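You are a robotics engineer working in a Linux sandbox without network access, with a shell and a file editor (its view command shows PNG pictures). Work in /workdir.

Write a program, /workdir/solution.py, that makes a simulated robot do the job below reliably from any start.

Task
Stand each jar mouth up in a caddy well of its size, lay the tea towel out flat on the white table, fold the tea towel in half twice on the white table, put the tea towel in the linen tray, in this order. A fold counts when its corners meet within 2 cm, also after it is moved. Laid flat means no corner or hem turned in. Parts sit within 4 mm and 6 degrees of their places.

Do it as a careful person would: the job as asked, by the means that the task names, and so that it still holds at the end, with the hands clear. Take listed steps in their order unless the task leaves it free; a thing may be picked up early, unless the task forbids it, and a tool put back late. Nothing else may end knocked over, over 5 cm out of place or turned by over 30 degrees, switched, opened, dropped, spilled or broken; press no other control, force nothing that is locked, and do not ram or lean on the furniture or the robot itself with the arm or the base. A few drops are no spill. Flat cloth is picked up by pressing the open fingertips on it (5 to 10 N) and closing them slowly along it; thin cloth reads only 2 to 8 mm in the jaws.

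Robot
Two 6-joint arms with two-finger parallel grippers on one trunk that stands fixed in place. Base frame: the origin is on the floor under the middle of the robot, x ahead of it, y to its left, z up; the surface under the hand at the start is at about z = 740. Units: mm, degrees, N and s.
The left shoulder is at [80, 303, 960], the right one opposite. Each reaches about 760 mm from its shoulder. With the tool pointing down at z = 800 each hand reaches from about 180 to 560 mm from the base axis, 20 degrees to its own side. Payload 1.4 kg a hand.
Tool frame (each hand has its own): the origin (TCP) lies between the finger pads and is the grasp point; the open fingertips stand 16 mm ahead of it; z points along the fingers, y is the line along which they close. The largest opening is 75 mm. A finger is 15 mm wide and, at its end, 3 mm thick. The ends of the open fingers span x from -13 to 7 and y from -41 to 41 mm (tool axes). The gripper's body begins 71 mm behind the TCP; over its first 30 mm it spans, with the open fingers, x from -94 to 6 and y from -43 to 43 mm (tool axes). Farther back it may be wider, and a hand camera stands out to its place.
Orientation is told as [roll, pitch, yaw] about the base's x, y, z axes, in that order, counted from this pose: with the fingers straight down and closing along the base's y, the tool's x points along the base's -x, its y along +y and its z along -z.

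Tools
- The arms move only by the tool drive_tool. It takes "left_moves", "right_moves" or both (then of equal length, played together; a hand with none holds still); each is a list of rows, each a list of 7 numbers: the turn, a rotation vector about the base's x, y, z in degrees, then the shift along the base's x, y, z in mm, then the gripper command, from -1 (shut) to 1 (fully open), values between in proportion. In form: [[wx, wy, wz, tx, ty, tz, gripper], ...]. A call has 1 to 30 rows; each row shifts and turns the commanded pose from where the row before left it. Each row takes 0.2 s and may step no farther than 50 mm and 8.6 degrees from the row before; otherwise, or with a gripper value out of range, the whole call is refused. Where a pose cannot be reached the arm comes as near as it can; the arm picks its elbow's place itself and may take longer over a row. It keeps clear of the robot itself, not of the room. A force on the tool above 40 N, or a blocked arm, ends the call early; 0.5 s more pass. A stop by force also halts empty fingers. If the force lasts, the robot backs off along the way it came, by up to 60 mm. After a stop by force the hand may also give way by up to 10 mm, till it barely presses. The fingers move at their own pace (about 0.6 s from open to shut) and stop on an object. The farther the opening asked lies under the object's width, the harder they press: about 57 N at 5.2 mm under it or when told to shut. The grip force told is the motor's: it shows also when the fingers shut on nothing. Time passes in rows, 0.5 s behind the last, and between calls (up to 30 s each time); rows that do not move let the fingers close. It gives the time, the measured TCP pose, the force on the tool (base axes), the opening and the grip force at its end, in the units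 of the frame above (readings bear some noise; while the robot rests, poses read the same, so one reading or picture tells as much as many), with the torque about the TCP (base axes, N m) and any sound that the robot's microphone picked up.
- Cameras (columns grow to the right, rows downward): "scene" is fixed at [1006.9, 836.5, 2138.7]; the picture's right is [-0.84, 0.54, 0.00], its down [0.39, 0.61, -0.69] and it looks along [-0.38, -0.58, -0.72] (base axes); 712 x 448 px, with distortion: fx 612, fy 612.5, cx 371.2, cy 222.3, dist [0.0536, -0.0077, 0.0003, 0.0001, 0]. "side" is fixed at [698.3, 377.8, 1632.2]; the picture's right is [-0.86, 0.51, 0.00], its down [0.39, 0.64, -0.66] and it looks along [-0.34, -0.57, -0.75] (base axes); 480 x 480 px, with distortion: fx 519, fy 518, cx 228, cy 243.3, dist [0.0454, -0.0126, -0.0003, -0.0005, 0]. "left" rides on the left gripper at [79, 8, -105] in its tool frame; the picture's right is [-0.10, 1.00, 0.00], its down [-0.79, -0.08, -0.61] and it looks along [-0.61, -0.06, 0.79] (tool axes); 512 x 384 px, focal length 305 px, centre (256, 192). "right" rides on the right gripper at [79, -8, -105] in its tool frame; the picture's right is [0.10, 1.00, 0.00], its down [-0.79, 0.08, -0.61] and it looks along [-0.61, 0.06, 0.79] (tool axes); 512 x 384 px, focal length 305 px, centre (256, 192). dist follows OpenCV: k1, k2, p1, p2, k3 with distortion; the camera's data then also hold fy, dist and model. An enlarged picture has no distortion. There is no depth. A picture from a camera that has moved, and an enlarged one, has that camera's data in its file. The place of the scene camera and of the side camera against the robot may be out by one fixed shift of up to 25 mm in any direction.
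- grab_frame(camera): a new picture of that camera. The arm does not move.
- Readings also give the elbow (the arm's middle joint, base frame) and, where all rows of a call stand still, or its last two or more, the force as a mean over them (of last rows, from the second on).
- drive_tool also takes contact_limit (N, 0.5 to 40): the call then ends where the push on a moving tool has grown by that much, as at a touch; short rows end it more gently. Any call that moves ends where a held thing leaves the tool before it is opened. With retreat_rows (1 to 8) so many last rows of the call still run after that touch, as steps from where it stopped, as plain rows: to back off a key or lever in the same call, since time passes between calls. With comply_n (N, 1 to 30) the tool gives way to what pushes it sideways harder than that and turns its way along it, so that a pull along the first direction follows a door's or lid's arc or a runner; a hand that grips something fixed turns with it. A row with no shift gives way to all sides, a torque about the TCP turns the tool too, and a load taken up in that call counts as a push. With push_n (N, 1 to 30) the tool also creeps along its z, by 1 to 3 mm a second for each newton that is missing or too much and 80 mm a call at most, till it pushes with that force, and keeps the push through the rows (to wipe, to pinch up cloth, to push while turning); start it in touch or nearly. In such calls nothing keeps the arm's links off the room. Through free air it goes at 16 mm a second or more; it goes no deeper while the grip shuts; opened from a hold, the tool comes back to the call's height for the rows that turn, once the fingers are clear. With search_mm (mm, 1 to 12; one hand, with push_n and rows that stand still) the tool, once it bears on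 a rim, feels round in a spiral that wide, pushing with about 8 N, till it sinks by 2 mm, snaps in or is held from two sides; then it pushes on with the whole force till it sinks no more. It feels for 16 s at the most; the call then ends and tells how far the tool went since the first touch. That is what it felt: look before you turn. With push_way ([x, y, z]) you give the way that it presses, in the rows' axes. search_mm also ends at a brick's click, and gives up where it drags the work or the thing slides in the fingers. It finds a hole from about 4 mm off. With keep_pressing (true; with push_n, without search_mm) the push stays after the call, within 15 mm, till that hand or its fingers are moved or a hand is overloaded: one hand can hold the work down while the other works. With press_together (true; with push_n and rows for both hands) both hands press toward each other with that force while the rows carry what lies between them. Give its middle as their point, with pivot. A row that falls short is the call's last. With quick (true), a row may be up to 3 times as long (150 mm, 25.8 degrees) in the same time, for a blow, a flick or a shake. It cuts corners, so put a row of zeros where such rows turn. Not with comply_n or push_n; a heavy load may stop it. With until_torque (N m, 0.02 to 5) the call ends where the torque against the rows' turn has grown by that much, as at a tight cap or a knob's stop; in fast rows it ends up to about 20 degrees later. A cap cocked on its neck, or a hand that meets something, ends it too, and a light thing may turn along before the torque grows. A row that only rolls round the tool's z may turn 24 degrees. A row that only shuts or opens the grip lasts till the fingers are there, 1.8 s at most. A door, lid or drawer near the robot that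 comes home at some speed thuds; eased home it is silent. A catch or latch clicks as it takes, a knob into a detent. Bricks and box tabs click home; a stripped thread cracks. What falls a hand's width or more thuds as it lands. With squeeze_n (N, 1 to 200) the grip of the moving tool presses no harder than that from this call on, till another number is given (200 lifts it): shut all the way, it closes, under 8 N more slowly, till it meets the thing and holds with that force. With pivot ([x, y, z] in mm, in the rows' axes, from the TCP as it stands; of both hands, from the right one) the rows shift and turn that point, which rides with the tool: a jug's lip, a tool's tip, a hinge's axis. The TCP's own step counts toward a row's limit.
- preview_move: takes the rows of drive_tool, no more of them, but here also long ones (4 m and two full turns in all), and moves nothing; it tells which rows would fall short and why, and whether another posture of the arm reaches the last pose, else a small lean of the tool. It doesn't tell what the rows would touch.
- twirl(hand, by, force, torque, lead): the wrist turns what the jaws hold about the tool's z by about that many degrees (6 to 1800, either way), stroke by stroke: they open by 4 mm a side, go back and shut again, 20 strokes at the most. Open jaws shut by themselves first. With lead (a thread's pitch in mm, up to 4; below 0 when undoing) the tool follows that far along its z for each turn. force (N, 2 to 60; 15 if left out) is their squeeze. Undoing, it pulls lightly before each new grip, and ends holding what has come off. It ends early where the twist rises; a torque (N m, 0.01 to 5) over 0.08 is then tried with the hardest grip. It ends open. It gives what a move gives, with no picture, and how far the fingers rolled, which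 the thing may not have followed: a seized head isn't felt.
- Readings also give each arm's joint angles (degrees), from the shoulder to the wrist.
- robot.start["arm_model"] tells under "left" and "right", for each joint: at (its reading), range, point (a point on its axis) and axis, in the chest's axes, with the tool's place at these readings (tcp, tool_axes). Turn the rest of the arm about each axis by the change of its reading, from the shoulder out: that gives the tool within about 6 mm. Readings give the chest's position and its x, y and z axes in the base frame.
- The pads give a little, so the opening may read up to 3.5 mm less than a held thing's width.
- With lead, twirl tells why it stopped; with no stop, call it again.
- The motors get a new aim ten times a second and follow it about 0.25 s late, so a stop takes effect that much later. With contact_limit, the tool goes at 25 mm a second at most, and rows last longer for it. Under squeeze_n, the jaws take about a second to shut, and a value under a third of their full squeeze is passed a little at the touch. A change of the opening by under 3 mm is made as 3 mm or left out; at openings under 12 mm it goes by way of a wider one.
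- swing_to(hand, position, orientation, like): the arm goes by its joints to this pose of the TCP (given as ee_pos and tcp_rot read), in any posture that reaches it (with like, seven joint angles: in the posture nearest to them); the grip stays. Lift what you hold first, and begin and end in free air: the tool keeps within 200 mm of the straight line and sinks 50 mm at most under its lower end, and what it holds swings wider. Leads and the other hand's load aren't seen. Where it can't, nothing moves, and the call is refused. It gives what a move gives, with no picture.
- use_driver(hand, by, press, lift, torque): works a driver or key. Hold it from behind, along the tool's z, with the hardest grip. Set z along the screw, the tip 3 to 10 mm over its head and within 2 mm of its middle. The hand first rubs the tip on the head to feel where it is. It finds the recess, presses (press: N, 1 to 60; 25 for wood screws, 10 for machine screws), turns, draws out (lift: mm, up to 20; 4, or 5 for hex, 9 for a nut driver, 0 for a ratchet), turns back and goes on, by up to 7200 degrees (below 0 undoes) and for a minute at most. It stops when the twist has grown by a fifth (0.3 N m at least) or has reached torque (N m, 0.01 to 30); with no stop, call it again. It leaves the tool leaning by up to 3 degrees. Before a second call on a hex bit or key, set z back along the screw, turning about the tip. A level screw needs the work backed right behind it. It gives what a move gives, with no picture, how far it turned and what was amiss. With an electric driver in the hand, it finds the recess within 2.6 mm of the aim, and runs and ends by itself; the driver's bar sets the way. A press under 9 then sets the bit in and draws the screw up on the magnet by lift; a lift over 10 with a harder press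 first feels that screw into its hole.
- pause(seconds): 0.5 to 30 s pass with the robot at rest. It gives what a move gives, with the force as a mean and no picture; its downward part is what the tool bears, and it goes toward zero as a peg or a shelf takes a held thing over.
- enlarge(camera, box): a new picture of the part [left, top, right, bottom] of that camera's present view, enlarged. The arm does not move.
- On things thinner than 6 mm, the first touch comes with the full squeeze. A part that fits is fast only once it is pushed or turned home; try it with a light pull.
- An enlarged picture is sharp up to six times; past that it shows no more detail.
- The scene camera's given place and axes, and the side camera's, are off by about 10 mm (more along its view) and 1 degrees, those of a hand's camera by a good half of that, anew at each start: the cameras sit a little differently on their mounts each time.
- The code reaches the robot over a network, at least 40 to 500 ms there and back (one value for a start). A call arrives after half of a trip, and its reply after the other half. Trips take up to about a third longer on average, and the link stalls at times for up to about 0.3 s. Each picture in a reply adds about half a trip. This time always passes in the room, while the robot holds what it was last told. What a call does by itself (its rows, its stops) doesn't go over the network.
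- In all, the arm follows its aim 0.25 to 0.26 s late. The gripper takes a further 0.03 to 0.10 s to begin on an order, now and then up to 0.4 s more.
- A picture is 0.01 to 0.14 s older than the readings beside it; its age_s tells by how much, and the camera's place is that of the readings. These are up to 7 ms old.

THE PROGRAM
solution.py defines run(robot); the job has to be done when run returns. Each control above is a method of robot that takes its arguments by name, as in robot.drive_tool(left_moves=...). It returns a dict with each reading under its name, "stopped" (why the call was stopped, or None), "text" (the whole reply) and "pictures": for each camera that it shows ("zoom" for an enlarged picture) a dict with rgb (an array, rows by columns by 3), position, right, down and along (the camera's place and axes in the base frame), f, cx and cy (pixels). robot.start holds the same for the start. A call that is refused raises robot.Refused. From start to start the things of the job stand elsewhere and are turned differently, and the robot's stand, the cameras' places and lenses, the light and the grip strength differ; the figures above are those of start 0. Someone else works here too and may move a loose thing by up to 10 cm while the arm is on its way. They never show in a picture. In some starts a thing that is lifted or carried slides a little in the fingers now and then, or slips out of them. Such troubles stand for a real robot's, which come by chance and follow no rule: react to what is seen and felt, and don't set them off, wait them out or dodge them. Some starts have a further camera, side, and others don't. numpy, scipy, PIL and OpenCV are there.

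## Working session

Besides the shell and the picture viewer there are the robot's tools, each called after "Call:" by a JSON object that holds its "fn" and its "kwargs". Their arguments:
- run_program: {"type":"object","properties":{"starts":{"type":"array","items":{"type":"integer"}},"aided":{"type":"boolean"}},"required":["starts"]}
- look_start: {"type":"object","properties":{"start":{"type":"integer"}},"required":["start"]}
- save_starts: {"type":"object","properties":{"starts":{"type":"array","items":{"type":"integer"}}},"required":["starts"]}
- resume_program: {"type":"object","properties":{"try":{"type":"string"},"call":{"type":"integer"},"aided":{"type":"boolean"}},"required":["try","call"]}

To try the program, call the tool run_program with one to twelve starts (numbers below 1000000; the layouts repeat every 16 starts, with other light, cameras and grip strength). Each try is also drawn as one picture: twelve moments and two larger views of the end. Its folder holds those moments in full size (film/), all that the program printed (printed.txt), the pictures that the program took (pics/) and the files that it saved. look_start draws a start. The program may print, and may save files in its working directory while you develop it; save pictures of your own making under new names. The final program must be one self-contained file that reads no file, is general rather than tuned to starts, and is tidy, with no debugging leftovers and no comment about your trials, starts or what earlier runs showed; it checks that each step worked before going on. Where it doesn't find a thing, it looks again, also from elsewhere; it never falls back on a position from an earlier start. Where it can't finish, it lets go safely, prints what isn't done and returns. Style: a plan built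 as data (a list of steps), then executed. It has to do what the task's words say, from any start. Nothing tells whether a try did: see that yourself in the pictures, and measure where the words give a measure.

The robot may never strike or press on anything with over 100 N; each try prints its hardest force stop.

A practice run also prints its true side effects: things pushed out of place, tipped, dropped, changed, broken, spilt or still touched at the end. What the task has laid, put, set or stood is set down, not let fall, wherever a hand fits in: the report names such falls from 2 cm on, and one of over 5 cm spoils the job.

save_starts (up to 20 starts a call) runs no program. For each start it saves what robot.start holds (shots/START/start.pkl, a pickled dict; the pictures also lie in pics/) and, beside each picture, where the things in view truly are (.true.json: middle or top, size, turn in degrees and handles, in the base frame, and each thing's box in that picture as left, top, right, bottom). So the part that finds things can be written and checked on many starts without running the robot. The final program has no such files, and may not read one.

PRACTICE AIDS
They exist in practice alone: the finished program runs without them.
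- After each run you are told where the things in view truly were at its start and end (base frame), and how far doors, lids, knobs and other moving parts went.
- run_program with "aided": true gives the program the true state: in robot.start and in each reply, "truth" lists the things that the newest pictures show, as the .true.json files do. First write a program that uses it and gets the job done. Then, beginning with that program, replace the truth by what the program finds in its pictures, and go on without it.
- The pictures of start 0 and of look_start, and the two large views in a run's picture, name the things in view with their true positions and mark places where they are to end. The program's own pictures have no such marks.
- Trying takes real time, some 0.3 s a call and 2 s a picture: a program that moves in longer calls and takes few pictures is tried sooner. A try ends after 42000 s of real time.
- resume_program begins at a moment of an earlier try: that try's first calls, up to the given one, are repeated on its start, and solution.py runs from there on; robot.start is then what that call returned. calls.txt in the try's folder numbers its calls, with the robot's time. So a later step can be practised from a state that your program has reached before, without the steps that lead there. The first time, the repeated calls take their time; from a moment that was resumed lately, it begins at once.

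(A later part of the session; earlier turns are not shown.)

```bash
cd /workdir && wc -l src/* dev/*.py
```

```text
    85 src/00_head.py
   184 src/10_arm.py
   136 src/20_rig.py
   144 src/30_view.py
   250 src/35_calib.py
   148 src/40_find.py
   108 src/42_jars_see.py
    99 src/43_close.py
    67 src/45_room.py
   143 src/50_station.py
   154 src/55_survey.py
   117 src/60_jar_plan.py
   242 src/62_jar_move.py
   131 src/70_towel_see.py
   156 src/72_towel_haul.py
   130 src/74_towel_steps.py
    10 dev/ed.py
    51 dev/fake.py
    43 dev/harness.py
    17 dev/jr.py
    37 dev/kin.py
    38 dev/lg.py
     9 dev/mont.py
     9 dev/seq.py
  2292 dev/sol.py
    14 dev/t1.py
    27 dev/t10.py
    20 dev/t11.py
    26 dev/t12.py
    28 dev/t13.py
    29 dev/t14.py
    19 dev/t15.py
     9 dev/t16.py
    27 dev/t17.py
    28 dev/t18.py
    28 dev/t19.py
    57 dev/t2.py
     9 dev/t20.py
    13 dev/t21.py
    26 dev/t22.py
    13 dev/t23.py
    14 dev/t24.py
     5 dev/t25.py
    14 dev/t26.py
    12 dev/t27.py
    33 dev/t3.py
    33 dev/t3b.py
    12 dev/t4.py
    17 dev/t5.py
    15 dev/t6.py
    13 dev/t7.py
    10 dev/t8.py
    23 dev/t9.py
    19 dev/truth.py
    34 dev/tw.py
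    44 dev/vis0.py
    18 dev/x_calib.py
     6 dev/x_jars.py
    23 dev/x_r1.py
    23 dev/x_r2.py
    17 dev/x_towel.py
    59 dev/xbot.py
  5617 total
```

```bash
cd /workdir && cat src/00_head.py src/10_arm.py src/20_rig.py
```

```text
"""Stands the jars in their caddy, then spreads the tea towel, folds it twice and puts it in the tray.

Lengths are in mm and angles in radians, unless a name says degrees. A pose is a pair of a
position and a rotation matrix, in the robot's base frame.
"""
import itertools
from dataclasses import dataclass
from functools import cache

import cv2
import numpy as np
from scipy.linalg import block_diag
from scipy.optimize import least_squares
from scipy.spatial.transform import Rotation

cv2.setNumThreads(1)

TABLE_Z = 740.0
UP = np.array([0.0, 0.0, 1.0])
DEG = np.pi / 180


class Trouble(Exception):
    """A step did not work out; the message says how."""


# ---------------------------------------------------------------------------------------- geometry

def norm(v):
    return np.linalg.norm(v, axis=-1)


def unit(v):
    v = np.asarray(v, float)
    return v / np.maximum(norm(v), 1e-9)[..., None]


def at_height(point, z):
    """The point or points with the same x and y, at height z."""
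    xy = np.asarray(point, float)[..., :2]
    return np.concatenate([xy, np.broadcast_to(z, xy.shape[:-1])[..., None]], axis=-1)


def heading(angle):
    return np.stack([np.cos(angle), np.sin(angle), np.zeros_like(angle, dtype=float)], axis=-1)


def bearing(v):
    return np.arctan2(v[..., 1], v[..., 0])


def wrap(angle, period=2 * np.pi):
    return (angle + period / 2) % period - period / 2


def turn_about(axis, angle):
    """Rotation matrices about the x (0), y (1) or z (2) axis."""
    angle = np.asarray(angle, float)
    i, j = (axis + 1) % 3, (axis + 2) % 3
    out = np.zeros(angle.shape + (3, 3))
    out[..., axis, axis] = 1
    out[..., i, i] = out[..., j, j] = np.cos(angle)
    out[..., j, i] = np.sin(angle)
    out[..., i, j] = -out[..., j, i]
    return out


def from_rotvec(v):
    return Rotation.from_rotvec(v).as_matrix()


def to_rotvec(matrix):
    return Rotation.from_matrix(matrix).as_rotvec()


def attitude(yaw, lean, roll=0.0):
    """Tool axes with the fingers leaning from straight down toward the heading `yaw`."""
    return turn_about(2, yaw) @ turn_about(1, np.pi - np.asarray(lean)) @ turn_about(2, roll)


def outside_prism(beside, above):
    """Distance from an upright prism, given the distances beside and above it."""
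    return np.hypot(np.maximum(beside, 0), np.maximum(above, 0)) + np.minimum(np.maximum(beside, above), 0)


# --------------------------------------------------------------------------------------------- arm

SHOULDER_OUT, UPPER_ARM, FOREARM, WRIST_LINK = 20.0, 264.0, 252.25, 74.0
FOREARM_BEND = 13.76 * DEG
WRIST_TO_TCP = np.array([44.0, 0.0, 166.4])
JOINT_LOW = np.array([-146, -86, 18, -87, -87, -117]) * DEG
JOINT_HIGH = np.array([146, 116, 172, 87, 87, 117]) * DEG
JOINT_RESERVE = np.array([6, 5, 12, 3, 5, 3]) * DEG
LEAST_WRIST_OUT = 80.0
STIFFNESS = np.array([80.0, 80.0, 80.0, 10.0, 10.0, 10.0])  # N m per radian of lag
FRICTION_LAG = np.array([0.35, 0.75, 0.5, 0.8, 0.8, 0.85]) * DEG
FRICTION_PER_LOAD = np.array([0, 0.05, 0.08, 0, 0, 0]) * DEG
GEAR_PLAY = np.array([0.19, 0.04, 0.05, 0.08, 0.06, 0.05]) * DEG
SAG_PER_LOAD = np.array([0, 0.05, 0.05, 0.45, 0.45, 0]) * DEG
FULL_OPENING = 75.0
FINGERTIP = np.array([0.0, 0.0, 16.0])
CAMERA_MOUNT = {
    "left": (np.array([79.3, 7.9, -104.7]), from_rotvec(np.array([-28.45, -31.37, 91.73]) * DEG)),
    "right": (np.array([79.3, -7.9, -104.7]), from_rotvec(np.array([-30.55, -27.72, 81.1]) * DEG)),
}

# Balls (x, y, z, radius; tool axes) that cover the hand. A finger's y counts from its pad.
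FINGER_BALLS = np.array([
    [-1, 1.5, 13, 3], [4, 2, 6, 3], [-11, 2, 5, 3], [2, 4, -12, 5], [-20, 4, -13, 5],
    [-1, 8, -34, 8], [-36, 8, -33, 8], [-6, 12, -58, 13], [-42, 12, -57, 13], [-80, 12, -61, 13]])
HAND_BALLS = np.array([
    [-20, -22, -85, 28], [-20, 22, -85, 28], [-68, -22, -85, 28], [-68, 22, -85, 28],
    [-50, 0, -122, 42], [-44, 0, -166, 36], [-44, 0, -205, 38],
    [88, 0, -117, 27], [52, 0, -126, 12], [18, 0, -136, 12]])
FINGER_COUNT = 2 * len(FINGER_BALLS)
HAND_COUNT = FINGER_COUNT + len(HAND_BALLS)

TRUNK_MIDDLE, TRUNK_HALF = np.array([57.0, 0.0]), np.array([123.0, 463.0])
TRUNK_BOTTOM, TRUNK_TOP = 838.0, 892.0
MAST_PLACE, MAST_RADIUS = np.array([-40.0, 0.0]), 35.0


class Arm:
    """Kinematics of one arm, with what has been learnt of its joints and its camera.

    Joint angles are the true ones unless a name says `read`. The motors' readings differ from
    them by fixed offsets, by sag under gravity and by gear play.
    """

    def __init__(self, name, reading):
        self.name = name
        self.side = 1 if name == "left" else -1
        self.base = np.array([60.0, 300.0 * self.side, 960.0])
        self.offset = np.zeros(6)
        self.mount_error = np.zeros(6)
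        self.sense = np.zeros(6)
        self.friction = np.ones(6)
        self.take(reading)
        self.aim = self.read.copy()
        self.opening = self.width

    def take(self, reading):
        position = np.array(reading[self.name + "_ee_pos"], float)
        turn = Rotation.from_euler("xyz", reading[self.name + "_tcp_rot"], degrees=True)
        self.read = self.inverse(position, turn.as_matrix() @ attitude(0, 0))
        self.angles = list(reading[self.name + "_joint angles"])
        self.width = reading[self.name + "_width"]
        self.grip_force = reading[self.name + "_grip_force"]
        self.force = np.array(reading[self.name + "_ft_force"], float)

    @property
    def joints(self):
        return self.to_true(self.read, self.sense)

    @property
    def pose(self):
        return self.forward(self.joints)

    @property
    def tip(self):
        position, axes = self.pose
        return position + axes @ FINGERTIP

    def to_true(self, read, sense):
        return read + self.offset + SAG_PER_LOAD * self.gravity_load(read) - GEAR_PLAY * sense

    def to_read(self, joints, sense):
        return joints - self.offset - SAG_PER_LOAD * self.gravity_load(joints) + GEAR_PLAY * sense

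    def dead_band(self, joints):
        """How far each joint trails its command while it moves."""
        return self.friction * (FRICTION_LAG + FRICTION_PER_LOAD * abs(self.gravity_load(joints)))

    def chain(self, q):
        """A point on each joint's axis, those axes, and the tool's pose."""
        q = np.moveaxis(np.asarray(q, float), -1, 0)
        swivel = turn_about(2, q[0])
        out, across = swivel[..., 0], swivel[..., 1]

        def link(length, pitch):
            return length * (np.sin(pitch)[..., None] * out + np.cos(pitch)[..., None] * UP)

        shoulder = self.base + SHOULDER_OUT * out
        elbow = shoulder + link(UPPER_ARM, q[1])
        wrist = elbow + link(FOREARM, q[1] + q[2] - FOREARM_BEND)
        pitched = swivel @ turn_about(1, q[1] + q[2] + q[3])
        hub = wrist + WRIST_LINK * pitched[..., 2]
        tool = pitched @ turn_about(0, q[4]) @ turn_about(2, q[5])
        points = np.stack([self.base + 0 * out, shoulder, elbow, wrist, hub, hub], axis=-2)
        axes = np.stack([swivel[..., 2], across, across, across, pitched[..., 0], tool[..., 2]], -2)
        return points, axes, hub + tool @ WRIST_TO_TCP, tool

    def forward(self, q):
        return self.chain(q)[2:]

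    def inverse(self, position, tool):
        """Joint angles for tool poses; the elbow comes out straight where they are too far."""
        hub = position - tool @ WRIST_TO_TCP - self.base
        swivel = bearing(hub)
        local = turn_about(2, -swivel) @ tool
        pitch = np.arctan2(local[..., 0, 2], local[..., 2, 2]) % (2 * np.pi)
        out = norm(hub[..., :2]) - SHOULDER_OUT - WRIST_LINK * np.sin(pitch)
        up = hub[..., 2] - WRIST_LINK * np.cos(pitch)
        cosine = (out ** 2 + up ** 2 - UPPER_ARM ** 2 - FOREARM ** 2) / (2 * UPPER_ARM * FOREARM)
        bend = np.arccos(np.clip(cosine, -1, 1))
        shoulder = np.arctan2(out, up) - np.arctan2(
            FOREARM * np.sin(bend), UPPER_ARM + FOREARM * np.cos(bend))
        elbow = bend + FOREARM_BEND
        return np.stack([swivel, shoulder, elbow, pitch - shoulder - elbow,
                         np.arcsin(np.clip(-local[..., 1, 2], -1, 1)),
                         np.arctan2(local[..., 1, 0], local[..., 1, 1])], axis=-1)

    def reach_tip(self, tip, tool):
        """Joint angles that bring the point between the fingertips to `tip`."""
        return self.inverse(tip - tool @ FINGERTIP, tool)

    def slack(self, q):
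        """The least angle that any joint has left of its working range; below 0 out of reach."""
        read = q - self.offset
        pitches = np.cumsum(read[..., 1:4], axis=-1) - [0, FOREARM_BEND, 0]
        wrist_out = SHOULDER_OUT + np.sin(pitches) @ [UPPER_ARM, FOREARM, WRIST_LINK]
        ranges = np.minimum(read - JOINT_LOW, JOINT_HIGH - read) - JOINT_RESERVE
        return np.minimum(ranges.min(axis=-1), (wrist_out - LEAST_WRIST_OUT) / UPPER_ARM)

    def jacobian(self, q, point):
        """How a point that rides on the tool shifts, and how the tool turns, with each joint."""
        points, axes, _, _ = self.chain(q)
        return np.vstack([np.cross(axes, point - points).T, axes.T])

    def gravity_load(self, q):
        """The torque of the arm's own weight on each joint, in N m."""
        points, axes, _, tool = self.chain(q)
        middles = (points[..., 1:4, :] + points[..., 2:5, :]) / 2
        links = [(middles[..., 0, :], 1.5, 2), (middles[..., 1, :], 1.0, 3),
                 (middles[..., 2, :], 0.8, 4), (points[..., 4, :] + 70 * tool[..., 2], 0.8, 6)]
        load = np.zeros(np.shape(q))
        for middle, mass, carriers in links:
            moment = np.cross(middle[..., None, :] - points, -9.81e-3 * mass * UP)
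            load[..., :carriers] += (moment * axes).sum(axis=-1)[..., :carriers]
        return load

    def camera_in_tool(self):
        place, axes = CAMERA_MOUNT[self.name]
        return place + self.mount_error[:3], from_rotvec(self.mount_error[3:]) @ axes

    def camera(self, q):
        position, tool = self.forward(q)
        place, axes = self.camera_in_tool()
        return position + tool @ place, tool @ axes

    def balls(self, q, opening):
        """Centres and radii of balls that cover the fingers, the hand and the arm, in this order."""
        points, axes, position, tool = self.chain(q)
        finger = FINGER_BALLS + [0, opening / 2, 0, 0]
        hand = np.vstack([finger, finger * [1, -1, 1, 1], HAND_BALLS])
        shoulder, elbow, wrist, hub = np.moveaxis(points[..., 1:5, :], -2, 0)
        crest = elbow + 55 * unit(np.cross(wrist - elbow, axes[..., 2, :]))
        limb = [hub - 65 * axes[..., 4, :]]
        limb += [wrist + t * (crest - wrist) for t in np.linspace(0, 1, 6)]
        limb += [elbow + t * (shoulder - elbow) for t in np.linspace(0, 0.6, 4)]
        centres = position[..., None, :] + hand[:, :3] @ np.swapaxes(tool, -1, -2)
        return (np.concatenate([centres, np.stack(limb, axis=-2)], axis=-2),
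                np.concatenate([hand[:, 3], np.full(len(limb), 46.0)]))

    def own_gap(self, centres, radii):
        """Distance from the hand to the arm's own shoulder."""
        return (norm(centres - self.base) - radii)[..., :HAND_COUNT].min(axis=-1) - 80


# ------------------------------------------------------------------------------------------ motion

ROW_SHIFT, ROW_TURN, ROWS_PER_CALL = 48.0, 8.3 * DEG, 30


def row_lengths(arm, joints):
    """The length of each step of a joint path, in rows at full speed."""
    position, tool = arm.forward(joints)
    turn = norm(to_rotvec(tool[1:] @ np.swapaxes(tool[:-1], 1, 2)))
    swing = abs(np.diff(joints, axis=0)).max(axis=1) / 1.3
    return np.maximum(norm(np.diff(position, axis=0)) / ROW_SHIFT, np.maximum(turn, swing) / ROW_TURN)


def resample(values, stations, wanted):
    return np.stack([np.interp(wanted, stations, column) for column in np.transpose(values)], axis=1)


class Rig:
    """Moves the two arms along joint paths, making up for the friction of their soft joints."""

    def __init__(self, robot):
        self.robot = robot
        self.arms = [Arm(name, robot.start) for name in ("left", "right")]

    def other(self, arm):
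        return self.arms[arm is self.arms[0]]

    def call(self, control, **arguments):
        try:
            reply = getattr(self.robot, control)(**arguments)
        except self.robot.Refused as refusal:
            raise Trouble(f"{control} was refused: {refusal}") from refusal
        if "left_ee_pos" in reply:
            for arm in self.arms:
                arm.take(reply)
        return reply

    def send(self, aims, **options):
        """Commands, for each arm, a series of joint aims (as read), one row each."""
        series = {arm: np.vstack([arm.aim, np.clip(a, JOINT_LOW, JOINT_HIGH)])
                  for arm, a in aims.items()}
        while True:
            lengths = np.max([row_lengths(arm, s) for arm, s in series.items()], axis=0)
            if lengths.max() <= 1:
                break
            steps = np.hstack([0] + [i + np.arange(1, n + 1) / n for i, n in enumerate(lengths // 1 + 1)])
            series = {arm: resample(s, np.arange(len(s)), steps) for arm, s in series.items()}
        for first in range(0, len(lengths), ROWS_PER_CALL):
            parts = {arm: s[first:first + ROWS_PER_CALL + 1] for arm, s in series.items()}
            moves = {arm.name + "_moves": self.rows(arm, part) for arm, part in parts.items()}
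            reply = self.call("drive_tool", **moves, **options)
            for arm, part in parts.items():
                arm.aim = part[-1]
            fault = reply["stopped"] or next((key for key in reply if "out of reach" in key), None)
            if fault:
                for arm in parts:
                    self.resync(arm)
                if reply["stopped"] or max(abs(arm.read - s[-1]).max() for arm, s in series.items()) > 5 * DEG:
                    raise Trouble(f"a move fell short: {fault}")
                break

    @staticmethod
    def rows(arm, aims):
        position, tool = arm.forward(aims)
        turns = to_rotvec(tool[1:] @ np.swapaxes(tool[:-1], 1, 2)) / DEG
        grip = np.clip(2 * arm.opening / FULL_OPENING - 1, -1, 1)
        return np.column_stack([turns, np.diff(position, axis=0), np.full(len(turns), grip)]).tolist()

    def follow(self, paths, speed=1.0, press=0.0, rest=1):
        """Runs equally long joint paths together; `press` is a downward force at their end."""
        paths = {arm: np.vstack([arm.joints, path]) for arm, path in paths.items()}
        lengths = np.max([row_lengths(arm, path) for arm, path in paths.items()], axis=0)
        stations = np.concatenate([[0], np.cumsum(lengths + 1e-6)])
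        pace = np.concatenate([[0.6], np.ones(int(stations[-1] / (0.92 * speed))), [0.55, 0.2]])
        wanted = stations[-1] * np.cumsum(pace) / pace.sum()
        aims, steady = {}, {}
        for arm, path in paths.items():
            joints = resample(path, stations, wanted)
            senses = self.senses(path[0], joints, arm.sense)
            aim = arm.to_read(joints, senses) + senses * arm.dead_band(joints)
            torque = arm.jacobian(joints[-1], arm.forward(joints[-1])[0])[2] * -press / 1000
            aims[arm] = np.vstack([aim] + [aim[-1] + torque / STIFFNESS] * rest)
            arm.sense = senses[-1]
            steady[arm] = (joints[-1] - joints[max(len(joints) - 6, 0)]) * arm.sense > 3 * DEG
        self.send(aims)
        if not press:
            for arm, moved in steady.items():
                ratio = (arm.aim - arm.read) * arm.sense / arm.dead_band(arm.read)
                arm.friction[moved] *= np.clip(ratio[moved], 0.6, 1.6) ** 0.2

    @staticmethod
    def senses(start, joints, sense):
        """The direction in which each joint is travelling at each point of a path."""
        farthest, senses = start, []
        for q in joints:
            sense = np.where(abs(q - farthest) > 0.08 * DEG, np.sign(q - farthest), sense)
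            farthest = np.where((q - farthest) * sense > 0, q, farthest)
            senses.append(sense)
        return np.array(senses)

    def settle(self, goals, within=1.0, point=FINGERTIP, tries=4):
        """Nudges sticking joints till a point on each tool is that near to where it should be."""
        for _ in range(tries):
            aims = {}
            for arm, goal in goals.items():
                (position, tool), (wanted, axes) = arm.pose, arm.forward(goal)
                error = goal - arm.joints
                near = norm(position + tool @ point - wanted - axes @ point) < within
                if near and abs(error).max() < within * 0.8 * DEG:
                    continue
                moving = abs(error) > 0.07 * DEG
                sense = np.where(moving, np.sign(error), arm.sense)
                reversal = (sense - arm.sense) * (0.85 * arm.dead_band(goal) + GEAR_PLAY)
                aims[arm] = [arm.aim + moving * error + reversal] * 2
                arm.sense = sense
            if not aims:
                return
            self.send(aims)

    def set_jaws(self, openings, **options):
        for arm, opening in openings.items():
            arm.opening = opening
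        self.send({arm: [arm.aim] * 2 for arm in openings}, **options)

    def resync(self, arm):
        """Makes the command known again after a call that has shifted it by itself."""
        position, tool = arm.forward(arm.read)
        angles = Rotation.from_matrix(tool @ attitude(0, 0).T).as_euler("xyz", degrees=True)
        arm.aim, arm.sense = arm.read.copy(), np.zeros(6)
        self.call("swing_to", hand=arm.name, position=position.tolist(), orientation=angles.tolist(),
                  like=arm.angles)

    def wait(self, seconds):
        self.call("pause", seconds=seconds)
```

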